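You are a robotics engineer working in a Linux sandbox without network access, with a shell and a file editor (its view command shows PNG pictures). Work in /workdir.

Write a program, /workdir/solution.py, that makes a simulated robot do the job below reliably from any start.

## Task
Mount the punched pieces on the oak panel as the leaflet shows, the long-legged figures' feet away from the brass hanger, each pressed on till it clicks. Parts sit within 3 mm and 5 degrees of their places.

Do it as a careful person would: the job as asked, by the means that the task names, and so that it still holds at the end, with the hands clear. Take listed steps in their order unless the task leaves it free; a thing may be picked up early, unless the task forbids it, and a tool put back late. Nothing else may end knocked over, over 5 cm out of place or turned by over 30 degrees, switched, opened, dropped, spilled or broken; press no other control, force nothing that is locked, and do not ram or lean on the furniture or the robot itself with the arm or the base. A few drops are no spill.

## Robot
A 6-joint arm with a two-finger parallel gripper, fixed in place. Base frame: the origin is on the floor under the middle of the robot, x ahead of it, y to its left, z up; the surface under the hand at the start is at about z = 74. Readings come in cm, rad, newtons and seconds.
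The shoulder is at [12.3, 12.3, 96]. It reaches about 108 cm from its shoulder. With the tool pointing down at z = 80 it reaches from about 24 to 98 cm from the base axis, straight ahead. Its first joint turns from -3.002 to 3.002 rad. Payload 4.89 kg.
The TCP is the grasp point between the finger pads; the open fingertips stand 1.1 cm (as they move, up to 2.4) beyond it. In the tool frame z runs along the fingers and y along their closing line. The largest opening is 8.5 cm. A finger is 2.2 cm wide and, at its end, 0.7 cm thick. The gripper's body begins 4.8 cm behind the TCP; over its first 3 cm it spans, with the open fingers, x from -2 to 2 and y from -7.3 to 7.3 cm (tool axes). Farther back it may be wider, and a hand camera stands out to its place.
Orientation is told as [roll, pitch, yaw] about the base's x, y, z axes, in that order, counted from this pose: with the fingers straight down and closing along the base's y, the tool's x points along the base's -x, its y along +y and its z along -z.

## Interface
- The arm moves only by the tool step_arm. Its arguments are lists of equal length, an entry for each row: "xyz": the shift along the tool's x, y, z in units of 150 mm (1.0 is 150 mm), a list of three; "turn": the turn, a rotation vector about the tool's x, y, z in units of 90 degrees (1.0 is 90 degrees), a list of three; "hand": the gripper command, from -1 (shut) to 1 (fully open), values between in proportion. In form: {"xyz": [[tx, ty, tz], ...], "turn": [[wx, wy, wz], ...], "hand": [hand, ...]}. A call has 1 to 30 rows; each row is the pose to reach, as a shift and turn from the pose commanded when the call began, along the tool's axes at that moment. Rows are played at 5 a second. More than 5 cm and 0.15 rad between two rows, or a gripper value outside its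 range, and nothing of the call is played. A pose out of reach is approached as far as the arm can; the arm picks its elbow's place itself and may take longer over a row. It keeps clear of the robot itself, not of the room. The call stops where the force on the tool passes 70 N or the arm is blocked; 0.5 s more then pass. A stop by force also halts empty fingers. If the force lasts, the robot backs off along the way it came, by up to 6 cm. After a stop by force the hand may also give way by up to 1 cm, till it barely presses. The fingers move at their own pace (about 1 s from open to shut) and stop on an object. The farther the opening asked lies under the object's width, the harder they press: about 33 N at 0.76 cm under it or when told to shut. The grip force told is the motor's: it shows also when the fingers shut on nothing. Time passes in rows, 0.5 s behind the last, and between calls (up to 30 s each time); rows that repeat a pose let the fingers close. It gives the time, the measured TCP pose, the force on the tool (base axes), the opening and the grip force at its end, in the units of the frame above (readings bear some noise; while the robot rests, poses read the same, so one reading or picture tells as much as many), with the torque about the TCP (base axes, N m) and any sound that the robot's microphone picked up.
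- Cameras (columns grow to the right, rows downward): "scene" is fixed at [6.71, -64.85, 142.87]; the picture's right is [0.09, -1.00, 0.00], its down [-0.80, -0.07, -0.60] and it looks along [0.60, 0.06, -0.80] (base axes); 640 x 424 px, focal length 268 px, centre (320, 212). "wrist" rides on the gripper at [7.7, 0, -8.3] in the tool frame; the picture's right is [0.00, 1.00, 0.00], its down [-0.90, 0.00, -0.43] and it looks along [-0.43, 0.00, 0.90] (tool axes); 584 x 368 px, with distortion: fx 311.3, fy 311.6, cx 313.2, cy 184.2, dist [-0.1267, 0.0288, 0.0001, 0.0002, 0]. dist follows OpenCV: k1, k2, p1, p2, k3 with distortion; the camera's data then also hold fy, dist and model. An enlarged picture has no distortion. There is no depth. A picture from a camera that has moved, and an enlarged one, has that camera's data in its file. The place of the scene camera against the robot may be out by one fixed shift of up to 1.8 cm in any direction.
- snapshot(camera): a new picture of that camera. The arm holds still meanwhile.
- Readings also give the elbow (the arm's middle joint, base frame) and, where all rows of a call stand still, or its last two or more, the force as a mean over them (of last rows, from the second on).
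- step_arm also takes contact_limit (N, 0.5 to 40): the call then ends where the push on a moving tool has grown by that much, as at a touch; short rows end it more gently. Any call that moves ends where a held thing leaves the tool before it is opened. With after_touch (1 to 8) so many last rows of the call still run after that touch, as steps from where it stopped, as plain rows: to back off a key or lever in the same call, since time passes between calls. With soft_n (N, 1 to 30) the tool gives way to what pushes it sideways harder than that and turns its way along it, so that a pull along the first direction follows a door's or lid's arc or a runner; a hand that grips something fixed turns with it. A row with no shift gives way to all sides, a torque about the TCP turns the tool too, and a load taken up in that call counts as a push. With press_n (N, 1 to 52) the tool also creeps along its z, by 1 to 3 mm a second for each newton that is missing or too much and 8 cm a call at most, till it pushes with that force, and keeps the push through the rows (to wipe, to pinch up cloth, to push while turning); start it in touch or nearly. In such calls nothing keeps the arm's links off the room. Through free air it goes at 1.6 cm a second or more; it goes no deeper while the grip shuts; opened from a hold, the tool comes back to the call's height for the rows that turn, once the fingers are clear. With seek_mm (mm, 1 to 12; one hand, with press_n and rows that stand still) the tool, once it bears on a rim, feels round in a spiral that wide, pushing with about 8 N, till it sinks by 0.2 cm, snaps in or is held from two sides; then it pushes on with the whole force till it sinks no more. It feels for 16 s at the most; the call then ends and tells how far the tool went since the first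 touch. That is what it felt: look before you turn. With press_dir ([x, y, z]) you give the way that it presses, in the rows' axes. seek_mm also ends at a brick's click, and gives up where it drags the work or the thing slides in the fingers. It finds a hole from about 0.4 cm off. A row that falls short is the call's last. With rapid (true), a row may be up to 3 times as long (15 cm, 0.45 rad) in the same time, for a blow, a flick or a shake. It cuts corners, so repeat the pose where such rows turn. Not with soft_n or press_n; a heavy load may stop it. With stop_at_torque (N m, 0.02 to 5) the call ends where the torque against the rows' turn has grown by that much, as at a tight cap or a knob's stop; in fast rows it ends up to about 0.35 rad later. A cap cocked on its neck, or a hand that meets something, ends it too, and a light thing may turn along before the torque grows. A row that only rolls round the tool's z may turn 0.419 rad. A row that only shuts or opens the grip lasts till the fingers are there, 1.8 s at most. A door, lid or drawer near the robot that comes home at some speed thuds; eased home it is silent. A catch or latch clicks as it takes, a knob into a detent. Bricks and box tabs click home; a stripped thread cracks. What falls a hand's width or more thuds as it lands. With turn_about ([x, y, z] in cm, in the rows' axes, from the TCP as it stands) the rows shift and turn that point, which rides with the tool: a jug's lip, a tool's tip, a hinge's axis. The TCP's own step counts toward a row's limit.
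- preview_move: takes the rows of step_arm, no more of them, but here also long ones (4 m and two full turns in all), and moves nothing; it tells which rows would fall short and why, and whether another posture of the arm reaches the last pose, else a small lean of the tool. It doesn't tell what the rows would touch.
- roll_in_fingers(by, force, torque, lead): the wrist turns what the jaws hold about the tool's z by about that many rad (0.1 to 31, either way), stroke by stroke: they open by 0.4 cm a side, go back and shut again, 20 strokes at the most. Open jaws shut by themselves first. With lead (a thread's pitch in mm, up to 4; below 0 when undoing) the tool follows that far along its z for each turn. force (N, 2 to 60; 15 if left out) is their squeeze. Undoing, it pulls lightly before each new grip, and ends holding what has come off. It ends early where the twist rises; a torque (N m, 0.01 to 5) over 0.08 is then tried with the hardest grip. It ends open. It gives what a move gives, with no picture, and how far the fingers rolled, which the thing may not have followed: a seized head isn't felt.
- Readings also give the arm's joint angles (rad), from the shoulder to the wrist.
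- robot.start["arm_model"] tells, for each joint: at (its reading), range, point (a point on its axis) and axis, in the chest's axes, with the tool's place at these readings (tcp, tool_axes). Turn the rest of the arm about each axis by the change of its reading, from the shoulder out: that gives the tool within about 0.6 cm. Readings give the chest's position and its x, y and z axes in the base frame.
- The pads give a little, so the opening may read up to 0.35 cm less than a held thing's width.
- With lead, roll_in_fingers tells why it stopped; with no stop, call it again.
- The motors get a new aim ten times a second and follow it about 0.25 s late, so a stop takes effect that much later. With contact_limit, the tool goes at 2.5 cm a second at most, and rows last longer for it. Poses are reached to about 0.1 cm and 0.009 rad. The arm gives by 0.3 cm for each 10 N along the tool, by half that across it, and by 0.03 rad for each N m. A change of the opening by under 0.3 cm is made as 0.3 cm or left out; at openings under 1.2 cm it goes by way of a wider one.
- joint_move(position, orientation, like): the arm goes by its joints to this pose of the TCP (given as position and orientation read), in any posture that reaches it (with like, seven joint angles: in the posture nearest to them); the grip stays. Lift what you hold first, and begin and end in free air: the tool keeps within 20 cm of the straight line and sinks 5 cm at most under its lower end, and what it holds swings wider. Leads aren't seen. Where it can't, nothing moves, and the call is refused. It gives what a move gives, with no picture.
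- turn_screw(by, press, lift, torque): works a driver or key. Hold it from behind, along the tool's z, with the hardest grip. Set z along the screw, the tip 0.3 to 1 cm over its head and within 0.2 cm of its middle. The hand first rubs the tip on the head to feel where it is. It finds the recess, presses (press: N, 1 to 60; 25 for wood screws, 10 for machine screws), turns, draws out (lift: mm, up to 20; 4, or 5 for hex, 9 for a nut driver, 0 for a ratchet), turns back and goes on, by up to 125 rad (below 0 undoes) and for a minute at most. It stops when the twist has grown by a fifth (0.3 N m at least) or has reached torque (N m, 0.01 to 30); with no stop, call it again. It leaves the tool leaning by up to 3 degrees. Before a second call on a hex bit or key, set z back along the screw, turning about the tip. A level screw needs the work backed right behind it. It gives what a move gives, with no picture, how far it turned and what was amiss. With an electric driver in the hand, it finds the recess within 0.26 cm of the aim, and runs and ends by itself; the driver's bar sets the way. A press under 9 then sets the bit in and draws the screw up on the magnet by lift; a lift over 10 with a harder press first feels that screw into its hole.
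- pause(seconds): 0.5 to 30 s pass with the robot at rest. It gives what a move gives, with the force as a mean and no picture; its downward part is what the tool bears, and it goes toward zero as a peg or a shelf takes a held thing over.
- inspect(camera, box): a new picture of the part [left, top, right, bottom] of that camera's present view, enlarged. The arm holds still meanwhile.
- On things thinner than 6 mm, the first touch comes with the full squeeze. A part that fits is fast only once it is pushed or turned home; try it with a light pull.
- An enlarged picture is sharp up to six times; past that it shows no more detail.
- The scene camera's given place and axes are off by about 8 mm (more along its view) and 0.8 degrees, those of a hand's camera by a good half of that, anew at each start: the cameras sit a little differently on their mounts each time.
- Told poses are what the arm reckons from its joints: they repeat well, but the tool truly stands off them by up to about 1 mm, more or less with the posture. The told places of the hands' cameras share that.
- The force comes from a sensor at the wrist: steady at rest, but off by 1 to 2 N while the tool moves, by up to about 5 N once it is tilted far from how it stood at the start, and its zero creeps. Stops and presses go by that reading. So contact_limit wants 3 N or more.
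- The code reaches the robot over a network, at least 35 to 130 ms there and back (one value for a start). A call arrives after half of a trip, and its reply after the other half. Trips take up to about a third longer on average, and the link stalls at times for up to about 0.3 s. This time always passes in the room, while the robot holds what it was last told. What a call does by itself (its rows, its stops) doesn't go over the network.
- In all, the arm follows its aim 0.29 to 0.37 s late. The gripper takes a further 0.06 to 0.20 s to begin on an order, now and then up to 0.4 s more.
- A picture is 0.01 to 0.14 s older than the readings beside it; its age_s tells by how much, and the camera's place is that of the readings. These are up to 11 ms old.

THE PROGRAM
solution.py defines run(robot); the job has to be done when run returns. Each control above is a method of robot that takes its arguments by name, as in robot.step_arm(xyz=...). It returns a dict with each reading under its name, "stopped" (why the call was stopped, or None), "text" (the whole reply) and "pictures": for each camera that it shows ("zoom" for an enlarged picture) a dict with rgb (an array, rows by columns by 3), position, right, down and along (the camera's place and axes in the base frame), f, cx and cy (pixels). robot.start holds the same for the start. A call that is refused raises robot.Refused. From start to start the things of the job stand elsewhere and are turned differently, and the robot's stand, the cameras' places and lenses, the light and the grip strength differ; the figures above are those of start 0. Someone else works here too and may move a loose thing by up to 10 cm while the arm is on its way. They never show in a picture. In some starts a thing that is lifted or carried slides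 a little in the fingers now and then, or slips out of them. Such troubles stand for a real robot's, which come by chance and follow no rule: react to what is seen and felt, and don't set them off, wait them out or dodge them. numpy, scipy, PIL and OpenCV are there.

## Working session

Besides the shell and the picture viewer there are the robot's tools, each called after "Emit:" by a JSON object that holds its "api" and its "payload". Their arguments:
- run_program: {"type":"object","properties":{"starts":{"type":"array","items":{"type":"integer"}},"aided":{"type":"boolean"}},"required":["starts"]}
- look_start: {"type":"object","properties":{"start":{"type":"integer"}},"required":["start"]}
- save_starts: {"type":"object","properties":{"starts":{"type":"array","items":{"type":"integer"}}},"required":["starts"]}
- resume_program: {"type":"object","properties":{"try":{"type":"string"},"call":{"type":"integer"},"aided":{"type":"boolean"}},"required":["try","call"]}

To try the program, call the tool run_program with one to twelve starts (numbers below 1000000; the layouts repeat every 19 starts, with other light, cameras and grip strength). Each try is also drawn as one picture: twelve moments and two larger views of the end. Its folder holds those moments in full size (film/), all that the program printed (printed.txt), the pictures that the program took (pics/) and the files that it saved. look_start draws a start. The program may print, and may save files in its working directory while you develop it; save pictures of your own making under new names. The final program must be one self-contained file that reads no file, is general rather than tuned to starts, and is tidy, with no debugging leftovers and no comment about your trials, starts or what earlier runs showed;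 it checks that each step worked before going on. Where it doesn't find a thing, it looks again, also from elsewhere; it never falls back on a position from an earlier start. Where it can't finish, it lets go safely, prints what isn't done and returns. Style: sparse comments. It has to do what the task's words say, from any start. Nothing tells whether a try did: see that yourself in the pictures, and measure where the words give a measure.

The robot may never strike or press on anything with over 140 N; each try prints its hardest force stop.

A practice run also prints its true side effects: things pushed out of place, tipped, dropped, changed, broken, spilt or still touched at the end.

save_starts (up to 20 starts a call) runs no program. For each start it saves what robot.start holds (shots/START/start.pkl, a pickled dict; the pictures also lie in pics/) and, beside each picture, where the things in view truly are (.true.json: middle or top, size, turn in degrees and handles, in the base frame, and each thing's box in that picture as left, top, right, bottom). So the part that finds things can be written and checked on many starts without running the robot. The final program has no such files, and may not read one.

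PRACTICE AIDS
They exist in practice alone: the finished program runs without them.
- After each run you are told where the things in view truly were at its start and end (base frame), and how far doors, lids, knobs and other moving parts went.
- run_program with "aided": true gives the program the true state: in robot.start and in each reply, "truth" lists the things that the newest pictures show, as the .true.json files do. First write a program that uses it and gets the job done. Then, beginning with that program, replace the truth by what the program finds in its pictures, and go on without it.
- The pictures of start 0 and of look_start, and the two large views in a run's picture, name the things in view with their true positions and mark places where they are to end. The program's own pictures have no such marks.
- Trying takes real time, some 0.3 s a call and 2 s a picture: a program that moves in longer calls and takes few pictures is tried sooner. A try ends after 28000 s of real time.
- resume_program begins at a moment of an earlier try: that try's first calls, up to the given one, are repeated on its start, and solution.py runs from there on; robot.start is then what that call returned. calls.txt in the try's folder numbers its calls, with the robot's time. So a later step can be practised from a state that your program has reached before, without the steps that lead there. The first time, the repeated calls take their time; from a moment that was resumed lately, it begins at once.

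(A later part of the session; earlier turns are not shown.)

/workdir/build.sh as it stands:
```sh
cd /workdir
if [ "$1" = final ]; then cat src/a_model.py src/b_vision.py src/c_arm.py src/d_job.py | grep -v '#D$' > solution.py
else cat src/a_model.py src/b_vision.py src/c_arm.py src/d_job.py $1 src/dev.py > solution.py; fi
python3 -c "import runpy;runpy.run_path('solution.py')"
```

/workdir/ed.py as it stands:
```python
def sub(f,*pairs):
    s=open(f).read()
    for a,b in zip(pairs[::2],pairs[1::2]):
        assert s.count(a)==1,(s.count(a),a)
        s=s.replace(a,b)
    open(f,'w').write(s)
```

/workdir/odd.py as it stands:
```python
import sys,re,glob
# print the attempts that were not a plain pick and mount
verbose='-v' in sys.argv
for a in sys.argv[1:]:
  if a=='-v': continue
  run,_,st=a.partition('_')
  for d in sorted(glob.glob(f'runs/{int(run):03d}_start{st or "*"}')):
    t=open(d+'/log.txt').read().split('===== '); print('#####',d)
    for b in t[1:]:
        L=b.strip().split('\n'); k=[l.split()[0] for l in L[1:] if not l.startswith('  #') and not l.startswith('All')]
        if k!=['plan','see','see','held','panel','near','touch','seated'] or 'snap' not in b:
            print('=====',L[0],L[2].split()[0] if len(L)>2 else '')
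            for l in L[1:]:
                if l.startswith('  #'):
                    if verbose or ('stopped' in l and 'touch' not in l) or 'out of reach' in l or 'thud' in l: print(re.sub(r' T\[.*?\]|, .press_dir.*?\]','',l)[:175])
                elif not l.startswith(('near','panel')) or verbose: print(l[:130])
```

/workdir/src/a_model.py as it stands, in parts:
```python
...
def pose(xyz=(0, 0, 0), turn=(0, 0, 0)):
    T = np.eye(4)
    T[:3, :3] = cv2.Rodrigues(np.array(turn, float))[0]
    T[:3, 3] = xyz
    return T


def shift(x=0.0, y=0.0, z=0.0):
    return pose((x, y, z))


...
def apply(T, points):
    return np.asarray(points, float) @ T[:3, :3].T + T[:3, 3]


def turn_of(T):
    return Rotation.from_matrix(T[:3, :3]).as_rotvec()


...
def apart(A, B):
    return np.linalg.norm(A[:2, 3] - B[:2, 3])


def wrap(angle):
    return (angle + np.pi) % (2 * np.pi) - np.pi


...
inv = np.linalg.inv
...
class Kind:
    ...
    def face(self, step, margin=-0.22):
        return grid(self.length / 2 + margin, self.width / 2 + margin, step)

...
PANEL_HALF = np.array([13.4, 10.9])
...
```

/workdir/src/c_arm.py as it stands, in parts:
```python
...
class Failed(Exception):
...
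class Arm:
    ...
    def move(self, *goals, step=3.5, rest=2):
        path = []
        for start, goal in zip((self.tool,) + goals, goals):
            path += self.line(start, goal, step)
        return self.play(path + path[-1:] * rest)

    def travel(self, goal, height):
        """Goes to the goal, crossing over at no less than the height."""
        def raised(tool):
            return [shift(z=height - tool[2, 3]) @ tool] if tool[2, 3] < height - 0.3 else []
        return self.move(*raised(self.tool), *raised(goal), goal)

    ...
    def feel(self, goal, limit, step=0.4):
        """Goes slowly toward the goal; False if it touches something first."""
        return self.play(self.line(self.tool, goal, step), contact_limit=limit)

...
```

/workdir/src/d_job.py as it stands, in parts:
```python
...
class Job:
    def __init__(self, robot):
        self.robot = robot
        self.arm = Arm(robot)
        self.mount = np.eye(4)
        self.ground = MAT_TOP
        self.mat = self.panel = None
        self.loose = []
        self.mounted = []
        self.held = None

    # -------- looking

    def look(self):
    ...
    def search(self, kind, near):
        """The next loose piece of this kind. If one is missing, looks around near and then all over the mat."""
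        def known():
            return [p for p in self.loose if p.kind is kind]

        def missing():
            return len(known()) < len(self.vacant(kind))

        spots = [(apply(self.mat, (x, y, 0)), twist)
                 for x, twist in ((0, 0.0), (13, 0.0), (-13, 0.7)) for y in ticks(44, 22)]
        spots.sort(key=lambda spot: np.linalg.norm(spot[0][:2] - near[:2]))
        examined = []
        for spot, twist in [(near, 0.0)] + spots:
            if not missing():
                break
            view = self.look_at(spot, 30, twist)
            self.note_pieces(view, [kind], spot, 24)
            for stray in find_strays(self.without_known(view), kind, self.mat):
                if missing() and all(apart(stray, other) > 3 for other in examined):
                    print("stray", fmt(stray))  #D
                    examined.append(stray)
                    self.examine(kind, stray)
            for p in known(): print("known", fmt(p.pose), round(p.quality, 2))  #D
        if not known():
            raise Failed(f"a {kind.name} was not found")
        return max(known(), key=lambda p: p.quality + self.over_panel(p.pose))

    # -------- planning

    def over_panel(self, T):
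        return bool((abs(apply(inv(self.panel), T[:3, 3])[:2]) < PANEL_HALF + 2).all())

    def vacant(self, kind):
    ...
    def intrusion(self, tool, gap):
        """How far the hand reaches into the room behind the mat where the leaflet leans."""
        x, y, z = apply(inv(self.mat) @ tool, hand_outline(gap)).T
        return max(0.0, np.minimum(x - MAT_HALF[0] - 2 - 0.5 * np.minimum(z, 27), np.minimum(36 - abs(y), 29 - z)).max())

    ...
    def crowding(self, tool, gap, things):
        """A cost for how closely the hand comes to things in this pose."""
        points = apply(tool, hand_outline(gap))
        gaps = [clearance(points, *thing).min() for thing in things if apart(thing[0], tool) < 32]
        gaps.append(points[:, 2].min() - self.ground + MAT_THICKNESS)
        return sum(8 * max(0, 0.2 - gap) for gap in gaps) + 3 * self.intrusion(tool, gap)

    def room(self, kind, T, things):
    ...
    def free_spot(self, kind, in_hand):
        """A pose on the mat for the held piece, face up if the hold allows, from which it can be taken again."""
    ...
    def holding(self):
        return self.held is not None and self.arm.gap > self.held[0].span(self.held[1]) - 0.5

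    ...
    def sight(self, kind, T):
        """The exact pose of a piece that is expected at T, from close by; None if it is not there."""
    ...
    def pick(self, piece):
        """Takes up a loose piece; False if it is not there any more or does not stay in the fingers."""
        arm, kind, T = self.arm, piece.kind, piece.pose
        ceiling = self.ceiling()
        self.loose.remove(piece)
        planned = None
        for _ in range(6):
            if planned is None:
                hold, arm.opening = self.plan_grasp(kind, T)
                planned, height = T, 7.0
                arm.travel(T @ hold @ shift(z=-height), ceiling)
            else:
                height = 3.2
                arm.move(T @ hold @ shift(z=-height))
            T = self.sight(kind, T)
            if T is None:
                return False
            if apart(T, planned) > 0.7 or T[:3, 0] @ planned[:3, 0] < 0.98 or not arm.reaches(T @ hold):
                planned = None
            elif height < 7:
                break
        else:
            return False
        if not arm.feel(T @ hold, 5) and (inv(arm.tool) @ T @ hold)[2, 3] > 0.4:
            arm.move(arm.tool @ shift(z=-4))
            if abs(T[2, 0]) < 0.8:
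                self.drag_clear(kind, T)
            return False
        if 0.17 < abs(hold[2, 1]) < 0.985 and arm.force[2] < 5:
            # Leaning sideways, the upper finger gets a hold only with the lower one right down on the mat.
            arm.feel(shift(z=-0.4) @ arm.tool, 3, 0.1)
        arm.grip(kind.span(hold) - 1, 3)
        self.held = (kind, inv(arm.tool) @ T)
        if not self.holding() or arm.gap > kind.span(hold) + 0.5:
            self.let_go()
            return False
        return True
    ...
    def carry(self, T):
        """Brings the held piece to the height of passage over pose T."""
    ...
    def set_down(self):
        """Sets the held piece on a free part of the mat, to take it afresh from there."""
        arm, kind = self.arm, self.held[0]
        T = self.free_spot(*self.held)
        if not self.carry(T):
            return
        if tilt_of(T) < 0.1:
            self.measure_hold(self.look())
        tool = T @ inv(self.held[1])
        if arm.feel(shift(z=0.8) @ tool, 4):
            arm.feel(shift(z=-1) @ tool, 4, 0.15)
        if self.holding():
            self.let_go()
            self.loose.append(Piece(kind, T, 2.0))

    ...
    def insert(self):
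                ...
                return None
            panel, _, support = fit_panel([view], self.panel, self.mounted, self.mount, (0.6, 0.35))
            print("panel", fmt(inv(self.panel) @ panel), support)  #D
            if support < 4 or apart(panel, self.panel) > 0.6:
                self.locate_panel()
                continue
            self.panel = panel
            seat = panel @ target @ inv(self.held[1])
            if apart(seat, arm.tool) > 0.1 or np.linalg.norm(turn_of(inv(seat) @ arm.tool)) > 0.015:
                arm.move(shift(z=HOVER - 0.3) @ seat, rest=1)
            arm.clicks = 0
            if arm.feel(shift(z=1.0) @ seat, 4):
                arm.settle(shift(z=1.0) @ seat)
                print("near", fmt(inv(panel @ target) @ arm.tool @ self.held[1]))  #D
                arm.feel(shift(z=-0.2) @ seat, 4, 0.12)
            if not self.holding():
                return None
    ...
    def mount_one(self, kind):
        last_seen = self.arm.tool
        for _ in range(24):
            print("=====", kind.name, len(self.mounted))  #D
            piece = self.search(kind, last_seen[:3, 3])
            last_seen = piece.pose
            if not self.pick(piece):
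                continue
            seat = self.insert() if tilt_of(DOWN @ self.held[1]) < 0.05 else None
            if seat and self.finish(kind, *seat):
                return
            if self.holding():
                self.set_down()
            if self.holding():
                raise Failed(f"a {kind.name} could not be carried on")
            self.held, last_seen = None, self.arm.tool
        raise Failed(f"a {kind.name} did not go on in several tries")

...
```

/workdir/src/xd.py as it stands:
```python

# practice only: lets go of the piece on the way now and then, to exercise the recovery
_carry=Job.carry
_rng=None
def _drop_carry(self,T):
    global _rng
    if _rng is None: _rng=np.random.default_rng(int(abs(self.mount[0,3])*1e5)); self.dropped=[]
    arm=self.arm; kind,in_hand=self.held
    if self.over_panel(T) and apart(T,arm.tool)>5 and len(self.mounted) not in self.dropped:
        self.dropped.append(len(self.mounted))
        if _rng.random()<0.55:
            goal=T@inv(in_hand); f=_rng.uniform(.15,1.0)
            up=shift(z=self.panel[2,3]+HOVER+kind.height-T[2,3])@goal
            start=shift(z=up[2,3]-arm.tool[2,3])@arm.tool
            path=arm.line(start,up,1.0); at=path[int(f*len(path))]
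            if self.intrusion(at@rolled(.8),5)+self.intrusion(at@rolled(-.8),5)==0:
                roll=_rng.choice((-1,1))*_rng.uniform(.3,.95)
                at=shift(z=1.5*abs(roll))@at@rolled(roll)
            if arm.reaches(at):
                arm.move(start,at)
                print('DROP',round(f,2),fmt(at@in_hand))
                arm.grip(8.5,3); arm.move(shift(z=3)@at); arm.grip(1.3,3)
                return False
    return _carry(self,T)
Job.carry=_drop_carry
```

View /workdir/pics/v.png

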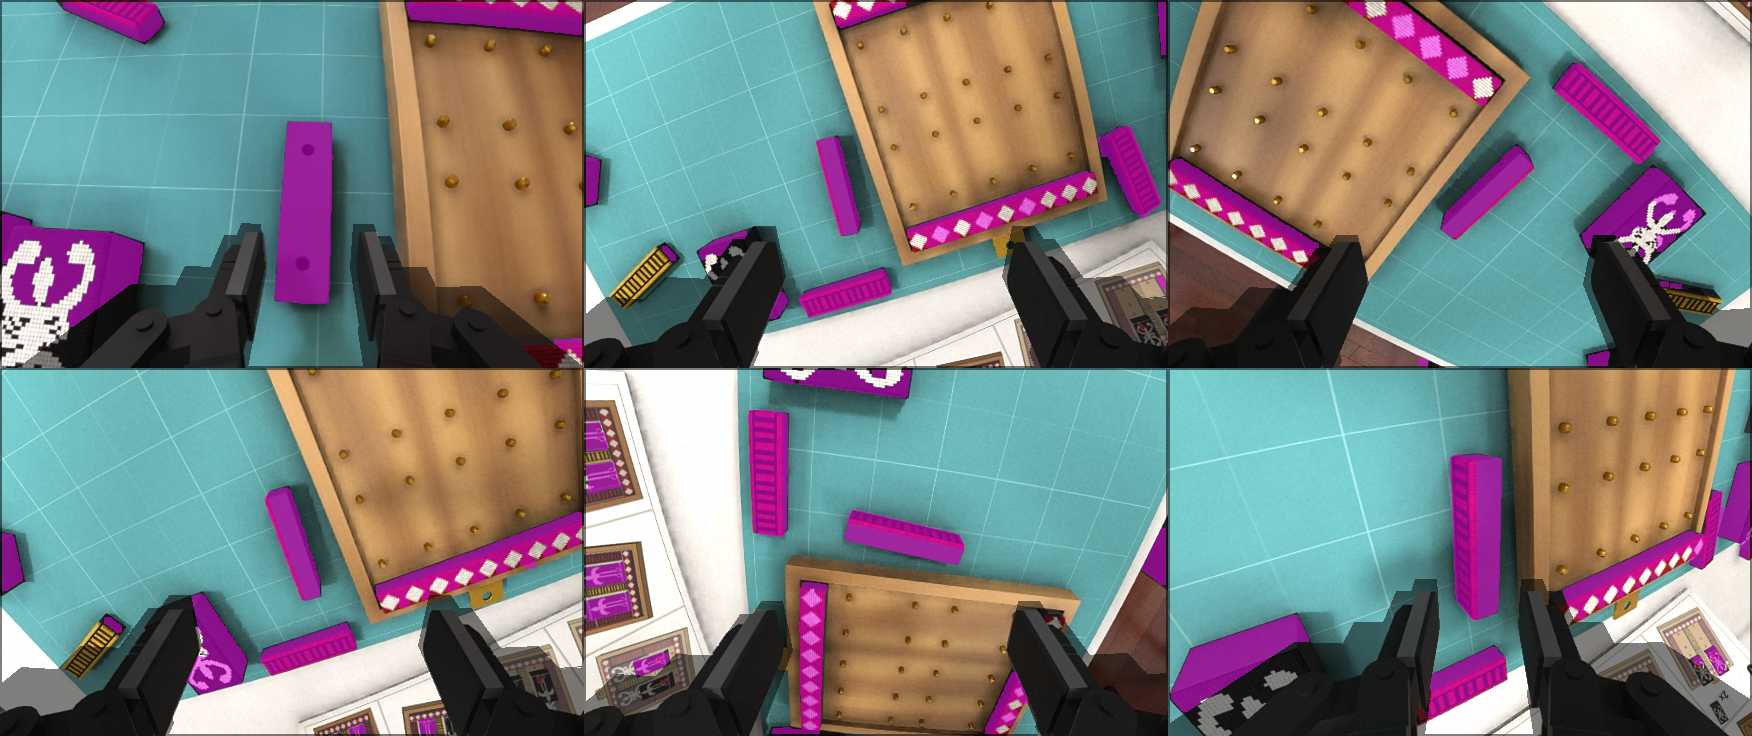

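```bash
cd /workdir; python3 - <<'E'
from ed import sub
sub('src/a_model.py','''def wrap(angle):''','''def angle_between(A, B):
    return np.arccos(np.clip((np.sum(A[:3, :3] * B[:3, :3]) - 1) / 2, -1, 1))


def wrap(angle):''')
sub('src/d_job.py','''        self.held = None

    # -------- looking''','''        self.held = None
        self.setbacks = []

    # -------- looking''',
'''        return max(known(), key=lambda p: p.quality + self.over_panel(p.pose))
''','''        return max(known(), key=lambda p: p.quality + 2 * self.over_panel(kind, p.pose))
''','''    def over_panel(self, T):
        return bool((abs(apply(inv(self.panel), T[:3, 3])[:2]) < PANEL_HALF + 2).all())
''','''    def over_panel(self, kind, T):
        return (abs(apply(inv(self.panel) @ T, kind.face(0.5))[..., :2]) < PANEL_HALF).all(-1).any()
''','''        """A cost for how closely the hand comes to things in this pose."""
''','''        """A cost for how closely the hand comes to things, and to poses in which it has failed."""
''','''        return sum(8 * max(0, 0.2 - gap) for gap in gaps) + 3 * self.intrusion(tool, gap)
''','''        failures = sum(np.exp(-(apart(tool, P) / 3) ** 2 - (angle_between(tool, P) / 0.25) ** 2) for P in self.setbacks)
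        return sum(8 * max(0, 0.2 - gap) for gap in gaps) + 3 * self.intrusion(tool, gap) + failures ** 2
''','''                arm.travel(T @ hold @ shift(z=-height), ceiling)
            else:
                height = 3.2
                arm.move(T @ hold @ shift(z=-height))
            T = self.sight(kind, T)
            if T is None:
                return False
''','''                arrived = arm.travel(T @ hold @ shift(z=-height), ceiling)
            else:
                height = 3.2
                arrived = arm.move(T @ hold @ shift(z=-height))
            T = self.sight(kind, T) if arrived else None
            if T is None:
                break
''','''            elif height < 7:
                break
        else:
            return False
        if not arm.feel(''','''            elif height < 7:
                if self.grasp(kind, T, hold):
                    return True
                break
        self.setbacks.append(piece.pose @ hold)
        return False

    def grasp(self, kind, T, hold):
        arm = self.arm
        if not arm.feel(''','''        T = self.free_spot(*self.held)
        if not self.carry(T):
            return
''','''        for _ in range(6):
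            T = self.free_spot(*self.held)
            if self.carry(T):
                break
            if not self.holding():
                return
            self.setbacks += [T @ inv(self.held[1])] * 2
        else:
            raise Failed(f"a {kind.name} could not be carried on")
''','''            if self.holding():
                raise Failed(f"a {kind.name} could not be carried on")
            self.held, last''','''            self.held, last''','''        last_seen = self.arm.tool
        for _ in range(24):''','''        last_seen, self.setbacks = self.arm.tool, []
        for _ in range(24):''','np.linalg.norm(turn_of(inv(seat) @ arm.tool)) > 0.015','angle_between(seat, arm.tool) > 0.015')
sub('src/xd.py','self.over_panel(T)','self.over_panel(kind,T)')
E
sh build.sh
```

```text
(no output)
```

Emit:
{"api": "run_program", "payload": {"starts": [14,17,12,1,7,13], "aided": true}}

```text
start 14: the program ran to its end; ended at 455 s after 257 calls; force stops 0; side effects: none; picture: runs/015_start14/film.png
truly, at the start (base frame, cm): oak panel middle [37.6, -34.2, 75.7], turned -130.0 degrees; diamond border middle [55.5, -1.2, 75.5], turned -135.0 degrees; diamond border middle [6.4, -40.9, 75.2], turned -136.0 degrees; red ladder strip middle [62.0, -25.4, 75.5], turned 17.0 degrees; red ladder strip middle [87.0, -8.7, 75.5], turned 19.0 degrees; red ladder strip middle [25.8, -73.4, 75.5], turned -145.0 degrees; red ladder strip middle [18.8, -46.0, 75.5], turned -14.0 degrees; yellow ladder strip middle [57.8, -10.4, 75.5], turned 3.0 degrees; yellow ladder strip middle [26.0, -61.1, 75.5], turned -141.0 degrees; horned figure block middle [78.2, 0.0, 76.3], turned 34.0 degrees; horned figure block middle [31.2, -58.4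, 76.3], turned 45.0 degrees; long-legged figure block middle [72.5, -18.7, 76.1], turned -45.0 degrees; long-legged figure block middle [18.5, -65.6, 76.1], turned -55.0 degrees
truly, at the end (base frame, cm): oak panel middle [37.6, -34.3, 75.7], turned -130.0 degrees; diamond border middle [45.0, -40.4, 77.1], turned -130.0 degrees; diamond border middle [28.4, -26.6, 77.1], turned -130.0 degrees; red ladder strip middle [38.2, -24.2, 77.1], turned 50.0 degrees; red ladder strip middle [35.2, -42.9, 77.1], turned 50.0 degrees; red ladder strip middle [27.8, -36.7, 77.1], turned -130.0 degrees; red ladder strip middle [45.6, -30.3, 77.1], turned 50.0 degrees; yellow ladder strip middle [40.4, -36.6, 77.1], turned 50.0 degrees; yellow ladder strip middle [33.0, -30.4, 77.1], turned -130.0 degrees; horned figure block middle [43.0, -33.5, 77.9], turned -130.0 degrees; horned figure block middle [37.8, -39.8, 77.9], turned -129.0 degrees; long-legged figure block middle [35.6, -27.3, 77.7], turned -130.0 degrees; long-legged figure block middle [30.4, -33.6, 77.7], turned -130.0 degrees; teal project board middle [43.4, -31.6, 74.3], turned -135.0 degrees; panel leaflet middle [70.3, -52.5, 87.3], turned -141.0 degrees
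All twelve pieces are mounted. tries 14 snaps 12 lay 1
real 571 cpu 39 pics 67

start 17: the program ran to its end; ended at 396 s after 215 calls; force stops 0; side effects: none; picture: runs/015_start17/film.png
truly, at the start (base frame, cm): oak panel middle [40.8, -29.5, 75.7], turned -135.0 degrees; diamond border middle [51.1, -13.4, 75.5], turned 125.0 degrees; diamond border middle [8.5, -36.3, 75.5], turned 46.0 degrees; red ladder strip middle [74.2, -7.4, 75.5], turned 44.0 degrees; red ladder strip middle [67.3, 3.8, 75.5], turned 39.0 degrees; red ladder strip middle [25.9, -46.0, 75.5], turned -39.0 degrees; red ladder strip middle [36.8, -51.3, 75.5], turned 116.0 degrees; yellow ladder strip middle [72.5, -15.1, 75.5], turned 71.0 degrees; yellow ladder strip middle [19.4, -66.2, 75.5], turned -133.0 degrees; horned figure block middle [56.6, -7.1, 76.3], turned -133.0 degrees; horned figure block middle [18.2, -41.9, 76.3], turned 173.0 degrees; long-legged figure block middle [65.8, -21.6, 76.1], turned 22.0 degrees; long-legged figure block middle [9.8, -51.1, 76.1], turned 74.0 degrees; teal project board middle [39.7, -28.4, 74.3], turned -135.0 degrees; panel leaflet middle [57.0, -59.2, 87.3], turned -128.0 degrees
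truly, at the end (base frame, cm): oak panel middle [40.8, -29.5, 75.7], turned -135.0 degrees; diamond border middle [32.4, -21.0, 77.1], turned 45.0 degrees; diamond border middle [47.6, -36.3, 77.1], turned 45.0 degrees; red ladder strip middle [37.7, -37.8, 77.1], turned 45.0 degrees; red ladder strip middle [42.4, -19.5, 77.1], turned 45.0 degrees; red ladder strip middle [49.2, -26.3, 77.1], turned 45.0 degrees; red ladder strip middle [30.8, -31.0, 77.1], turned 45.0 degrees; yellow ladder strip middle [36.6, -25.2, 77.1], turned 45.0 degrees; yellow ladder strip middle [43.4, -32.1, 77.1], turned -135.0 degrees; horned figure block middle [40.5, -35.0, 77.9], turned -135.0 degrees; horned figure block middle [46.3, -29.2, 77.9], turned -135.0 degrees; long-legged figure block middle [39.5, -22.4, 77.7], turned -135.0 degrees; long-legged figure block middle [33.7, -28.1, 77.7], turned -135.0 degrees; teal project board middle [39.7, -28.4, 74.3], turned -135.0 degrees; panel leaflet middle [57.0, -59.2, 87.3], turned -128.0 degrees
All twelve pieces are mounted. tries 12 snaps 12 lay 0
real 487 cpu 37 pics 57

start 12: the program ran to its end; ended at 459 s after 247 calls; force stops 0; side effects: none; picture: runs/015_start12/film.png
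truly, at the start (base frame, cm): oak panel middle [62.4, -21.8, 75.7], turned -50.0 degrees; diamond border middle [76.4, 5.6, 75.5], turned -135.0 degrees; diamond border middle [27.7, -39.5, 75.5], turned -126.0 degrees; red ladder strip middle [74.8, 11.3, 75.5], turned 146.0 degrees; red ladder strip middle [107.6, -8.3, 75.5], turned 103.0 degrees; red ladder strip middle [67.4, -41.0, 75.5], turned 162.0 degrees; red ladder strip middle [45.0, -36.8, 75.5], turned 164.0 degrees; yellow ladder strip middle [94.5, 3.9, 75.5], turned -29.0 degrees; yellow ladder strip middle [53.0, -62.8, 75.5], turned -126.0 degrees; horned figure block middle [81.4, -3.6, 76.3], turned -133.0 degrees; horned figure block middle [52.4, -51.7, 76.3], turned 45.0 degrees; long-legged figure block middle [93.9, -15.6, 76.1], turned -18.0 degrees; long-legged figure block middle [30.7, -55.4, 76.1], turned -151.0 degrees; teal project board middle [64.4, -24.8, 74.3], turned -135.0 degrees; panel leaflet middle [83.1, -51.4, 87.3], turned -134.0 degrees
truly, at the end (base frame, cm): oak panel middle [62.4, -21.8, 75.7], turned -50.0 degrees; diamond border middle [69.8, -15.5, 77.1], turned 130.0 degrees; diamond border middle [53.2, -29.5, 77.1], turned -50.0 degrees; red ladder strip middle [59.9, -13.1, 77.1], turned 130.0 degrees; red ladder strip middle [70.4, -25.6, 77.1], turned -50.0 degrees; red ladder strip middle [52.5, -19.4, 77.1], turned 130.0 degrees; red ladder strip middle [63.0, -31.9, 77.1], turned 130.0 degrees; yellow ladder strip middle [65.2, -19.4, 77.1], turned -50.0 degrees; yellow ladder strip middle [57.8, -25.6, 77.1], turned -50.0 degrees; horned figure block middle [62.6, -16.3, 77.9], turned -50.0 degrees; horned figure block middle [67.8, -22.5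, 77.9], turned -50.0 degrees; long-legged figure block middle [60.4, -28.7, 77.7], turned -50.0 degrees; long-legged figure block middle [55.2, -22.5, 77.7], turned -50.0 degrees; teal project board middle [64.4, -24.8, 74.3], turned -135.0 degrees; panel leaflet middle [83.1, -51.4, 87.3], turned -134.0 degrees
All twelve pieces are mounted. tries 15 snaps 12 lay 2
real 571 cpu 42 pics 68

start 1: the program ran to its end; ended at 441 s after 245 calls; force stops 0; side effects: none; picture: runs/015_start1/film.png
truly, at the start (base frame, cm): oak panel middle [47.4, -23.5, 75.7], turned -135.0 degrees; diamond border middle [58.8, 2.8, 75.5], turned 106.0 degrees; diamond border middle [25.6, -18.5, 75.5], turned 42.0 degrees; red ladder strip middle [56.7, -7.4, 75.5], turned -135.0 degrees; red ladder strip middle [64.4, 15.0, 75.5], turned 126.0 degrees; red ladder strip middle [19.7, -44.1, 75.5], turned -20.0 degrees; red ladder strip middle [34.9, -34.4, 75.5], turned -128.0 degrees; yellow ladder strip middle [69.4, 5.4, 75.5], turned -139.0 degrees; yellow ladder strip middle [27.7, -36.4, 75.5], turned 40.0 degrees; horned figure block middle [83.9, 7.1, 76.3], turned 82.0 degrees; horned figure block middle [24.9, -63.8, 76.3], turned 14.0 degrees; long-legged figure block middle [73.8, -7.5, 76.1], turned 104.0 degrees; long-legged figure block middle [35.2, -45.9, 76.1], turned 21.0 degrees; teal project board middle [46.2, -22.3, 74.3], turned -135.0 degrees; panel leaflet middle [67.5, -47.8, 87.3], turned -138.0 degrees
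truly, at the end (base frame, cm): oak panel middle [47.4, -23.5, 75.7], turned -135.0 degrees; diamond border middle [38.9, -15.1, 77.1], turned 45.0 degrees; diamond border middle [54.3, -30.2, 77.1], turned 45.0 degrees; red ladder strip middle [48.9, -13.4, 77.1], turned -135.0 degrees; red ladder strip middle [44.3, -31.8, 77.1], turned 45.0 degrees; red ladder strip middle [55.8, -20.2, 77.1], turned 45.0 degrees; red ladder strip middle [37.4, -25.1, 77.1], turned -135.0 degrees; yellow ladder strip middle [50.0, -26.0, 77.1], turned -135.0 degrees; yellow ladder strip middle [43.2, -19.3, 77.1], turned 45.0 degrees; horned figure block middle [47.2, -28.9, 77.9], turned -134.0 degrees; horned figure block middle [52.9, -23.1, 77.9], turned -135.0 degrees; long-legged figure block middle [40.3, -22.2, 77.7], turned -134.0 degrees; long-legged figure block middle [46.0, -16.4, 77.7], turned -135.0 degrees; teal project board middle [46.3, -22.4, 74.3], turned -135.0 degrees; panel leaflet middle [67.5, -47.8, 87.3], turned -138.0 degrees
All twelve pieces are mounted. tries 12 snaps 12 lay 0
real 531 cpu 38 pics 62

start 7: the program ran to its end; ended at 548 s after 280 calls; force stops 0; side effects: none; picture: runs/015_start7/film.png
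truly, at the start (base frame, cm): oak panel middle [58.3, -19.3, 75.7], turned -135.0 degrees; diamond border middle [70.9, 7.7, 75.5], turned -8.0 degrees; diamond border middle [38.4, -27.9, 75.5], turned 115.0 degrees; red ladder strip middle [66.7, -1.9, 75.5], turned 47.0 degrees; red ladder strip middle [101.6, 3.4, 75.5], turned 37.0 degrees; red ladder strip middle [26.3, -32.5, 75.5], turned 109.0 degrees; red ladder strip middle [54.4, -39.5, 75.5], turned 6.0 degrees; yellow ladder strip middle [85.8, 12.7, 75.5], turned 2.0 degrees; yellow ladder strip middle [19.8, -44.4, 75.5], turned -94.0 degrees; horned figure block middle [77.1, -12.9, 76.3], turned -173.0 degrees; horned figure block middle [45.2, -45.0, 76.3], turned 45.0 degrees; long-legged figure block middle [85.7, -5.2, 76.1], turned 132.0 degrees; long-legged figure block middle [38.7, -49.9, 76.1], turned 40.0 degrees; teal project board middle [57.1, -18.1, 74.3], turned -135.0 degrees
truly, at the end (base frame, cm): oak panel middle [58.3, -19.3, 75.7], turned -135.0 degrees; diamond border middle [49.8, -10.9, 77.1], turned 45.0 degrees; diamond border middle [65.2, -26.1, 77.1], turned -135.0 degrees; red ladder strip middle [59.8, -9.3, 77.1], turned 45.0 degrees; red ladder strip middle [66.7, -16.1, 77.1], turned 45.0 degrees; red ladder strip middle [48.3, -20.9, 77.1], turned -134.0 degrees; red ladder strip middle [55.2, -27.7, 77.1], turned 45.0 degrees; yellow ladder strip middle [60.9, -21.9, 77.1], turned 45.0 degrees; yellow ladder strip middle [54.1, -15.1, 77.1], turned 45.0 degrees; horned figure block middle [63.8, -19.0, 77.9], turned -135.0 degrees; horned figure block middle [58.0, -24.8, 77.9], turned -135.0 degrees; long-legged figure block middle [56.9, -12.2, 77.7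], turned -135.0 degrees; long-legged figure block middle [51.2, -18.0, 77.7], turned -135.0 degrees; teal project board middle [57.2, -18.1, 74.3], turned -135.0 degrees; panel leaflet middle [84.9, -39.1, 87.3], turned -125.0 degrees
All twelve pieces are mounted. tries 17 snaps 12 lay 3
real 640 cpu 52 pics 73

start 13: the program ran to its end; ended at 462 s after 254 calls; force stops 0; side effects: none; picture: runs/015_start13/film.png
truly, at the start (base frame, cm): oak panel middle [65.6, -26.0, 75.7], turned -135.0 degrees; diamond border middle [76.4, 5.6, 75.5], turned -135.0 degrees; diamond border middle [45.7, -33.8, 75.5], turned 146.0 degrees; red ladder strip middle [76.0, -12.4, 75.5], turned -17.0 degrees; red ladder strip middle [98.7, 3.8, 75.5], turned 143.0 degrees; red ladder strip middle [41.2, -39.7, 75.5], turned 62.0 degrees; red ladder strip middle [58.5, -45.8, 75.5], turned -147.0 degrees; yellow ladder strip middle [67.4, 4.8, 75.4], turned 128.0 degrees; yellow ladder strip middle [58.8, -58.2, 75.3], turned -61.0 degrees; horned figure block middle [85.9, -0.1, 76.3], turned 96.0 degrees; horned figure block middle [47.9, -53.7, 76.3], turned -132.0 degrees; long-legged figure block middle [97.6, -17.1, 76.1], turned 60.0 degrees; long-legged figure block middle [30.9, -46.7, 76.1], turned -28.0 degrees; teal project board middle [64.4, -24.8, 74.3], turned -135.0 degrees
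truly, at the end (base frame, cm): oak panel middle [65.6, -26.0, 75.7], turned -135.0 degrees; diamond border middle [57.2, -17.6, 77.1], turned -135.0 degrees; diamond border middle [72.4, -32.8, 77.1], turned -135.0 degrees; red ladder strip middle [67.1, -16.0, 77.1], turned 45.0 degrees; red ladder strip middle [74.0, -22.8, 77.1], turned 45.0 degrees; red ladder strip middle [55.6, -27.5, 77.1], turned 45.0 degrees; red ladder strip middle [62.4, -34.4, 77.1], turned -135.0 degrees; yellow ladder strip middle [61.4, -21.8, 77.1], turned 45.0 degrees; yellow ladder strip middle [68.2, -28.6, 77.1], turned 45.0 degrees; horned figure block middle [71.1, -25.7, 77.9], turned -135.0 degrees; horned figure block middle [65.3, -31.5, 77.9], turned -135.0 degrees; long-legged figure block middle [58.5, -24.7, 77.7], turned -135.0 degrees; long-legged figure block middle [64.3, -18.9, 77.7], turned -135.0 degrees; teal project board middle [64.4, -24.8, 74.3], turned -135.0 degrees; panel leaflet middle [86.0, -46.1, 87.3], turned -135.0 degrees
All twelve pieces are mounted. tries 15 snaps 12 lay 2
real 572 cpu 44 pics 66
```

```bash
cd /workdir; python3 odd.py 15 | grep -v '^see\|^known' | cut -c1-125
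```

```text
##### runs/015_start1
===== diamond border 1 #32
plan 0.37 0.0 3.14 1.8 0.0 0.0 0.0 0.0 0.0
held [ 1.77  0.03 -1.43] yaw-180.0 rp[ 0.09 -0.33] was [ 1.81  0.04 -1.4 ] yaw-179.6 rp[-0.07 -0.27] 0.992 0.84
touch [0.01 0.02 0.49] yaw0.2 rp[-0.1   0.13]
held [ 1.84  0.07 -1.4 ] yaw-180.0 rp[ 0.09 -0.28] was [ 1.77  0.03 -1.43] yaw-180.0 rp[ 0.09 -0.33] 0.992 0.84
touch [-0.02  0.04  0.59] yaw0.1 rp[0.02 0.07]
held [ 1.8   0.04 -1.38] yaw-180.0 rp[-0.04 -0.35] was [ 1.84  0.07 -1.4 ] yaw-180.0 rp[ 0.09 -0.28] 0.992 0.84
touch [-0.05 -0.01  0.22] yaw-0.3 rp[0.18 0.11]
seated [-0.02 -0.04  0.06] yaw-0.1 rp[-0.08 -0.16] 0.998 1
===== red ladder strip 5 #106
plan 0.18 0.0 0.0 0.0 0.0 0.0 0.0 0.0 0.0
held [-0.13  0.17 -1.42] yaw0.2 rp[-0.69  0.51] was [-0.01 -0.05 -1.45] yaw0.3 rp[-0.34  0.1 ] 0.961 0.98
touch [-0.03 -0.02  0.55] yaw0.4 rp[-0.12  0.15]
held [-0.11  0.15 -1.39] yaw0.2 rp[-0.76  0.46] was [-0.13  0.17 -1.42] yaw0.2 rp[-0.69  0.51] 0.962 0.99
touch [0.04 0.   0.21] yaw0.1 rp[ 0.09 -0.01]
seated [ 0.03 -0.02  0.04] yaw0.1 rp[0.11 0.07] 0.993 1
===== yellow ladder strip 6 #127
plan 0.15 0.0 3.14 0.0 0.0 0.0 0.0 0.0 0.0
held [ 0.    0.13 -1.43] yaw-179.9 rp[-0.09 -0.33] was [ 0.02  0.03 -1.46] yaw-179.8 rp[-0.07 -0.09] 0.989 0.99
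touch [0.01 0.04 0.51] yaw-0.0 rp[0.26 0.25]
held [ 0.03  0.15 -1.45] yaw-179.9 rp[-0.11 -0.37] was [ 0.    0.13 -1.43] yaw-179.9 rp[-0.09 -0.33] 0.99 0.99
touch [ 0.01 -0.04  0.56] yaw-0.1 rp[0.12 0.21]
held [ 0.01  0.21 -1.45] yaw-179.9 rp[-0.01 -0.31] was [ 0.03  0.15 -1.45] yaw-179.9 rp[-0.11 -0.37] 0.99 0.98
touch [ 0.01 -0.05  0.18] yaw-0.2 rp[0.11 0.16]
seated [-0.03  0.03  0.05] yaw-0.2 rp[-0.07 -0.01] 0.996 1
===== long-legged figure block 10 #210
plan 1.47 0.0 0.0 0.0 0.0 0.0 0.07 0.0 0.0
plan 2.01 0.0 0.0 0.0 0.0 0.0 0.14 0.0 0.0
held [ 0.07  0.14 -1.08] yaw0.0 rp[ 0.15 -0.5 ] was [ 0.04 -0.04 -1.07] yaw-7.8 rp[ 0.13 -0.19] 0.999 0.99
touch [0.01 0.03 0.12] yaw0.2 rp[ 0.2  -0.05]
seated [-0.03 -0.    0.05] yaw0.2 rp[ 0.31 -0.27] 0.999 1
##### runs/015_start12
===== red ladder strip 4 #79
plan 7.35 0.0 0.0 2.0 -0.5 -0.1 0.0 0.0 0.0
plan 5.53 0.0 0.0 0.0 -0.6 0.0 0.0 0.0 0.0
lay [ 82.88 -15.1   76.38] yaw-45.0 rp[0. 0.] 1.26
held [ 0.46  0.03 -1.7 ] yaw0.9 rp[ 1.05 34.65] was [ 0.46  0.01 -1.64] yaw-0.4 rp[-0.18 34.68] 0.872 0.95
===== yellow ladder strip 6 #125
plan 0.36 0.0 0.0 0.0 0.0 0.0 0.0 0.0 0.0
===== yellow ladder strip 6 #131
plan 0.32 0.0 0.0 0.0 0.0 0.0 0.0 0.0 0.0
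held [ 0.08 -0.12 -1.52] yaw0.1 rp[0.38 0.19] was [ 0.   -0.05 -1.51] yaw-0.0 rp[ 0.16 -0.01] 0.978 1.0
touch [ 0.04 -0.03  0.15] yaw0.2 rp[ 0.13 -0.03]
seated [ 0.01 -0.02  0.02] yaw0.1 rp[ 0.06 -0.21] 0.997 1
===== yellow ladder strip 7 #148
plan 0.14 0.0 3.14 0.0 0.0 0.0 0.0 0.0 0.0
held [-0.14 -0.15 -2.12] yaw-179.8 rp[-0.13  0.07] was [-0.07  0.   -1.53] yaw-179.7 rp[ 0.19 -0.09] 0.987 1.0
lay [ 46.12 -37.73  76.38] yaw-135.0 rp[0. 0.] 0.62
held [-0.15 -0.17 -2.07] yaw-179.8 rp[-0.29  0.05] was [-0.14 -0.15 -2.12] yaw-179.8 rp[-0.13  0.07] 0.987 1.0
===== long-legged figure block 11 #226
plan 0.46 0.0 3.14 0.0 0.0 0.0 0.0 0.0 0.0
held [-0.15  0.19 -1.09] yaw-179.6 rp[-0.06  0.57] was [-0.03  0.03 -1.07] yaw-180.0 rp[0.17 0.3 ] 0.999 0.99
touch [ 0.01 -0.03  0.5 ] yaw-0.4 rp[ 0.14 -0.23]
held [-0.16  0.17 -1.1 ] yaw-179.7 rp[-0.1   0.55] was [-0.15  0.19 -1.09] yaw-179.6 rp[-0.06  0.57] 0.999 0.99
touch [-0.   -0.01  0.12] yaw-0.2 rp[-0.24 -0.02]
seated [-0.01  0.01  0.06] yaw-0.2 rp[ 0.22 -0.3 ] 0.999 1
All twelve pieces are mounted.
##### runs/015_start13
===== red ladder strip 2 #49
plan 0.45 0.0 3.14 0.0 0.0 0.0 0.0 0.0 0.0
held [-0.12 -0.14 -1.42] yaw-179.8 rp[-0.36 -0.39] was [-0.05 -0.02 -1.48] yaw179.7 rp[-0.07 -0.1 ] 0.977 0.99
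touch [-0.01  0.05  0.54] yaw-0.2 rp[ 0.02 -0.16]
held [-0.11 -0.11 -1.4 ] yaw-179.8 rp[-0.31 -0.45] was [-0.12 -0.14 -1.42] yaw-179.8 rp[-0.36 -0.39] 0.976 0.99
touch [ 0.   -0.02  0.2 ] yaw-0.2 rp[-0.1   0.18]
seated [ 0.02 -0.    0.04] yaw-0.3 rp[ 0.05 -0.12] 0.993 1
===== red ladder strip 4 #86
plan 3.97 0.0 0.0 1.0 -0.1 0.0 0.0 0.0 0.0
lay [ 87.   -10.98  76.55] yaw45.0 rp[0. 0.] 0.58
held [ 1.04 -0.12 -1.44] yaw0.0 rp[0.24 6.07] was [ 1.04 -0.06 -1.45] yaw0.0 rp[0.17 5.97] 0.945 0.99
===== yellow ladder strip 7 #146
plan 10.72 0.0 3.14 -1.0 0.2 0.4 0.0 0.0 0.47
lay [ 55.89 -44.92  76.55] yaw45.0 rp[0. 0.] 0.48
held [-1.05  0.17 -1.76] yaw-179.7 rp[11.23  9.08] was [-1.08  0.35 -1.81] yaw177.6 rp[22.45 12.03] 0.987 1.0
===== long-legged figure block 10 #211
plan 0.21 0.0 3.14 0.0 0.0 0.0 0.0 0.0 0.0
  #217 t391.3 n30  p[33.15, -45.16, 84.68] o[0.002, 0.002, -1.766] F[-0.3, -0.5, 0.6] g4.33/0.1 stopped in row 5: the held th
===== long-legged figure block 10 #219
plan 0.22 0.0 3.14 0.0 0.0 0.0 0.0 0.0 0.0
held [-0.17  0.14 -1.42] yaw179.8 rp[-0.03  0.25] was [ 0.08  0.01 -0.96] yaw-179.9 rp[0.07 0.21] 0.999 1.0
touch [0.04 0.02 0.12] yaw0.1 rp[ 0.16 -0.1 ]
seated [0.04 0.   0.08] yaw0.2 rp[-0.03 -0.63] 0.999 1
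##### runs/015_start14
===== diamond border 1 #34
plan 7.02 0.0 3.14 2.8 -0.3 -0.2 0.0 0.0 0.0
plan 7.37 0.0 3.14 1.8 -0.3 -0.25 0.0 0.0 0.0
lay [  7.77 -47.18  76.48] yaw45.0 rp[0. 0.] 1.33
held [ 2.21 -0.06 -1.46] yaw179.7 rp[ -0.52 -16.99] was [ 2.16 -0.23 -1.67] yaw177.8 rp[-14.07 -17.32] 0.993 0.94
===== diamond border 1 #49
plan 0.17 0.0 3.14 1.8 0.0 0.0 0.0 0.0 0.0
held [ 1.75 -0.06 -1.46] yaw179.7 rp[-0.61  0.17] was [ 1.76 -0.04 -1.47] yaw179.7 rp[0.08 0.11] 0.996 0.75
touch [-0.03  0.02  0.5 ] yaw-0.0 rp[ 0.04 -0.03]
held [ 1.78 -0.06 -1.46] yaw179.8 rp[-0.59  0.24] was [ 1.75 -0.06 -1.46] yaw179.7 rp[-0.61  0.17] 0.996 0.75
touch [-0.03 -0.    0.16] yaw0.1 rp[-0.23  0.03]
seated [-0.02 -0.    0.04] yaw-0.0 rp[ 0.16 -0.13] 0.998 1
===== red ladder strip 3 #86
plan 0.19 0.0 3.14 0.0 0.0 0.0 0.0 0.0 0.0
===== red ladder strip 3 #91
plan 0.2 0.0 3.14 0.0 0.0 0.0 0.0 0.0 0.0
held [-0.12 -0.09 -1.42] yaw179.8 rp[-0.54 -0.45] was [ 0.02  0.04 -1.46] yaw-179.8 rp[-0.43 -0.14] 0.976 0.99
touch [ 0.02 -0.01  0.58] yaw-0.1 rp[0.11 0.17]
held [-0.12 -0.11 -1.42] yaw179.7 rp[-0.41 -0.38] was [-0.12 -0.09 -1.42] yaw179.8 rp[-0.54 -0.45] 0.979 0.99
touch [ 0.01 -0.03  0.53] yaw-0.1 rp[-0.22  0.07]
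held [-0.12 -0.08 -1.42] yaw179.7 rp[-0.42 -0.74] was [-0.12 -0.11 -1.42] yaw179.7 rp[-0.41 -0.38] 0.975 0.99
touch [ 0.04 -0.01  0.21] yaw-0.0 rp[ 0.17 -0.18]
seated [0.03 0.03 0.1 ] yaw0.0 rp[-0.06 -0.13] 0.992 1
===== yellow ladder strip 7 #167
plan 2.7 0.0 3.14 -2.0 0.0 0.0 0.0 0.0 0.0
held [-2.08 -0.11 -1.39] yaw179.5 rp[ 0.18 -0.08] was [-2.04  0.01 -1.42] yaw-179.6 rp[0.1  0.08] 0.994 0.99
touch [-0.02 -0.02  0.15] yaw0.3 rp[ 0.31 -0.04]
seated [ 0.01 -0.01  0.12] yaw-0.1 rp[-0.21  0.17] 0.996 0
seated [-0.04  0.01 -0.01] yaw-0.2 rp[-0.08  0.21] 0.996 1
##### runs/015_start17
===== diamond border 1 #33
plan 0.4 0.0 3.14 2.8 0.0 0.0 0.0 0.0 0.0
plan 3.58 0.0 3.14 5.5 0.0 0.0 0.0 0.0 0.0
held [ 5.44 -0.15 -1.45] yaw179.7 rp[ 0.07 -0.15] was [ 5.48  0.01 -1.49] yaw-179.9 rp[-0.1  0.1] 0.997 0.62
touch [ 0.03 -0.01  0.31] yaw-0.1 rp[-0.2  -0.11]
seated [ 0.02 -0.02  0.07] yaw-0.0 rp[-0.29 -0.21] 0.996 1
##### runs/015_start7
===== diamond border 0 #17
plan 0.04 0.0 3.14 1.8 0.0 0.0 0.0 0.0 0.0
  #23 t69.5 n20  p[40.67, -22.52, 83.76] o[0.002, 0.002, -0.637] F[-0.4, 0.0, -0.3] g1.12/0.1 stopped in row 7: the held thin
===== diamond border 0 #25
plan 0.02 0.0 3.14 1.8 0.0 0.0 0.0 0.0 0.0
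held [ 1.82  0.01 -1.51] yaw-179.6 rp[-0.37  0.28] was [ 1.75 -0.03 -1.5 ] yaw-180.0 rp[-0.14 -0.07] 0.98 0.81
touch [-0.03 -0.01  0.18] yaw-0.3 rp[-0.03  0.11]
seated [-0.02  0.    0.06] yaw-0.2 rp[ 0.22 -0.14] 0.998 1
===== red ladder strip 5 #109
plan 4.86 0.0 3.14 0.0 -0.4 0.0 0.0 0.0 0.0
lay [79.86  4.7  76.51] yaw135.3 rp[0. 0.] 0.71
held [ 0.46  0.24 -1.25] yaw-179.8 rp[ -0.19 -23.1 ] was [ 0.45 -0.03 -1.34] yaw179.7 rp[  0.09 -22.72] 0.975 0.95
===== red ladder strip 5 #121
plan 0.2 0.0 3.14 0.0 0.0 0.0 0.0 0.0 0.0
  #127 t242.6 n11  p[70.02, -10.93, 83.91] o[0.004, 0.004, -0.772] F[-0.3, 1.0, -0.4] g1.57/0.1 stopped in row 8: the held th
===== red ladder strip 5 #129
stray [75.46 -3.22 75.85] yaw153.7 rp[0. 0.]
outline [74.83 -3.24 75.98] yaw152.4 rp[89.99  1.11] [0.94 0.06 1.  ] [0.01 0.92 1.  ]
evidence 0.1621133506731662
evidence -0.00996056988090337
plan 0.88 3.0 0.0 0.0 0.79 0.0 0.0 0.0 0.0
outline [74.73 -3.22 75.98] yaw152.5 rp[89.99  1.14] [0.98 0.02 1.  ] [0.03 0.88 1.  ]
outline [74.67 -3.18 76.  ] yaw152.3 rp[89.99  1.62] [0.98 0.02 1.  ] [-0.    0.92  1.  ]
lay [72.04 -0.36 79.44] yaw-134.7 rp[ -0. -90.] 0.05
===== red ladder strip 5 #147
plan 0.75 0.0 0.0 0.0 0.79 0.0 0.0 0.0 0.0
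lay [74.22  1.85 76.51] yaw-134.7 rp[0. 0.] 0.15
held [-0.62  0.05 -2.11] yaw0.4 rp[ -0.48 -45.1 ] was [-0.56 -0.02 -1.85] yaw0.1 rp[  0.14 -44.69] 0.911 1.0
```

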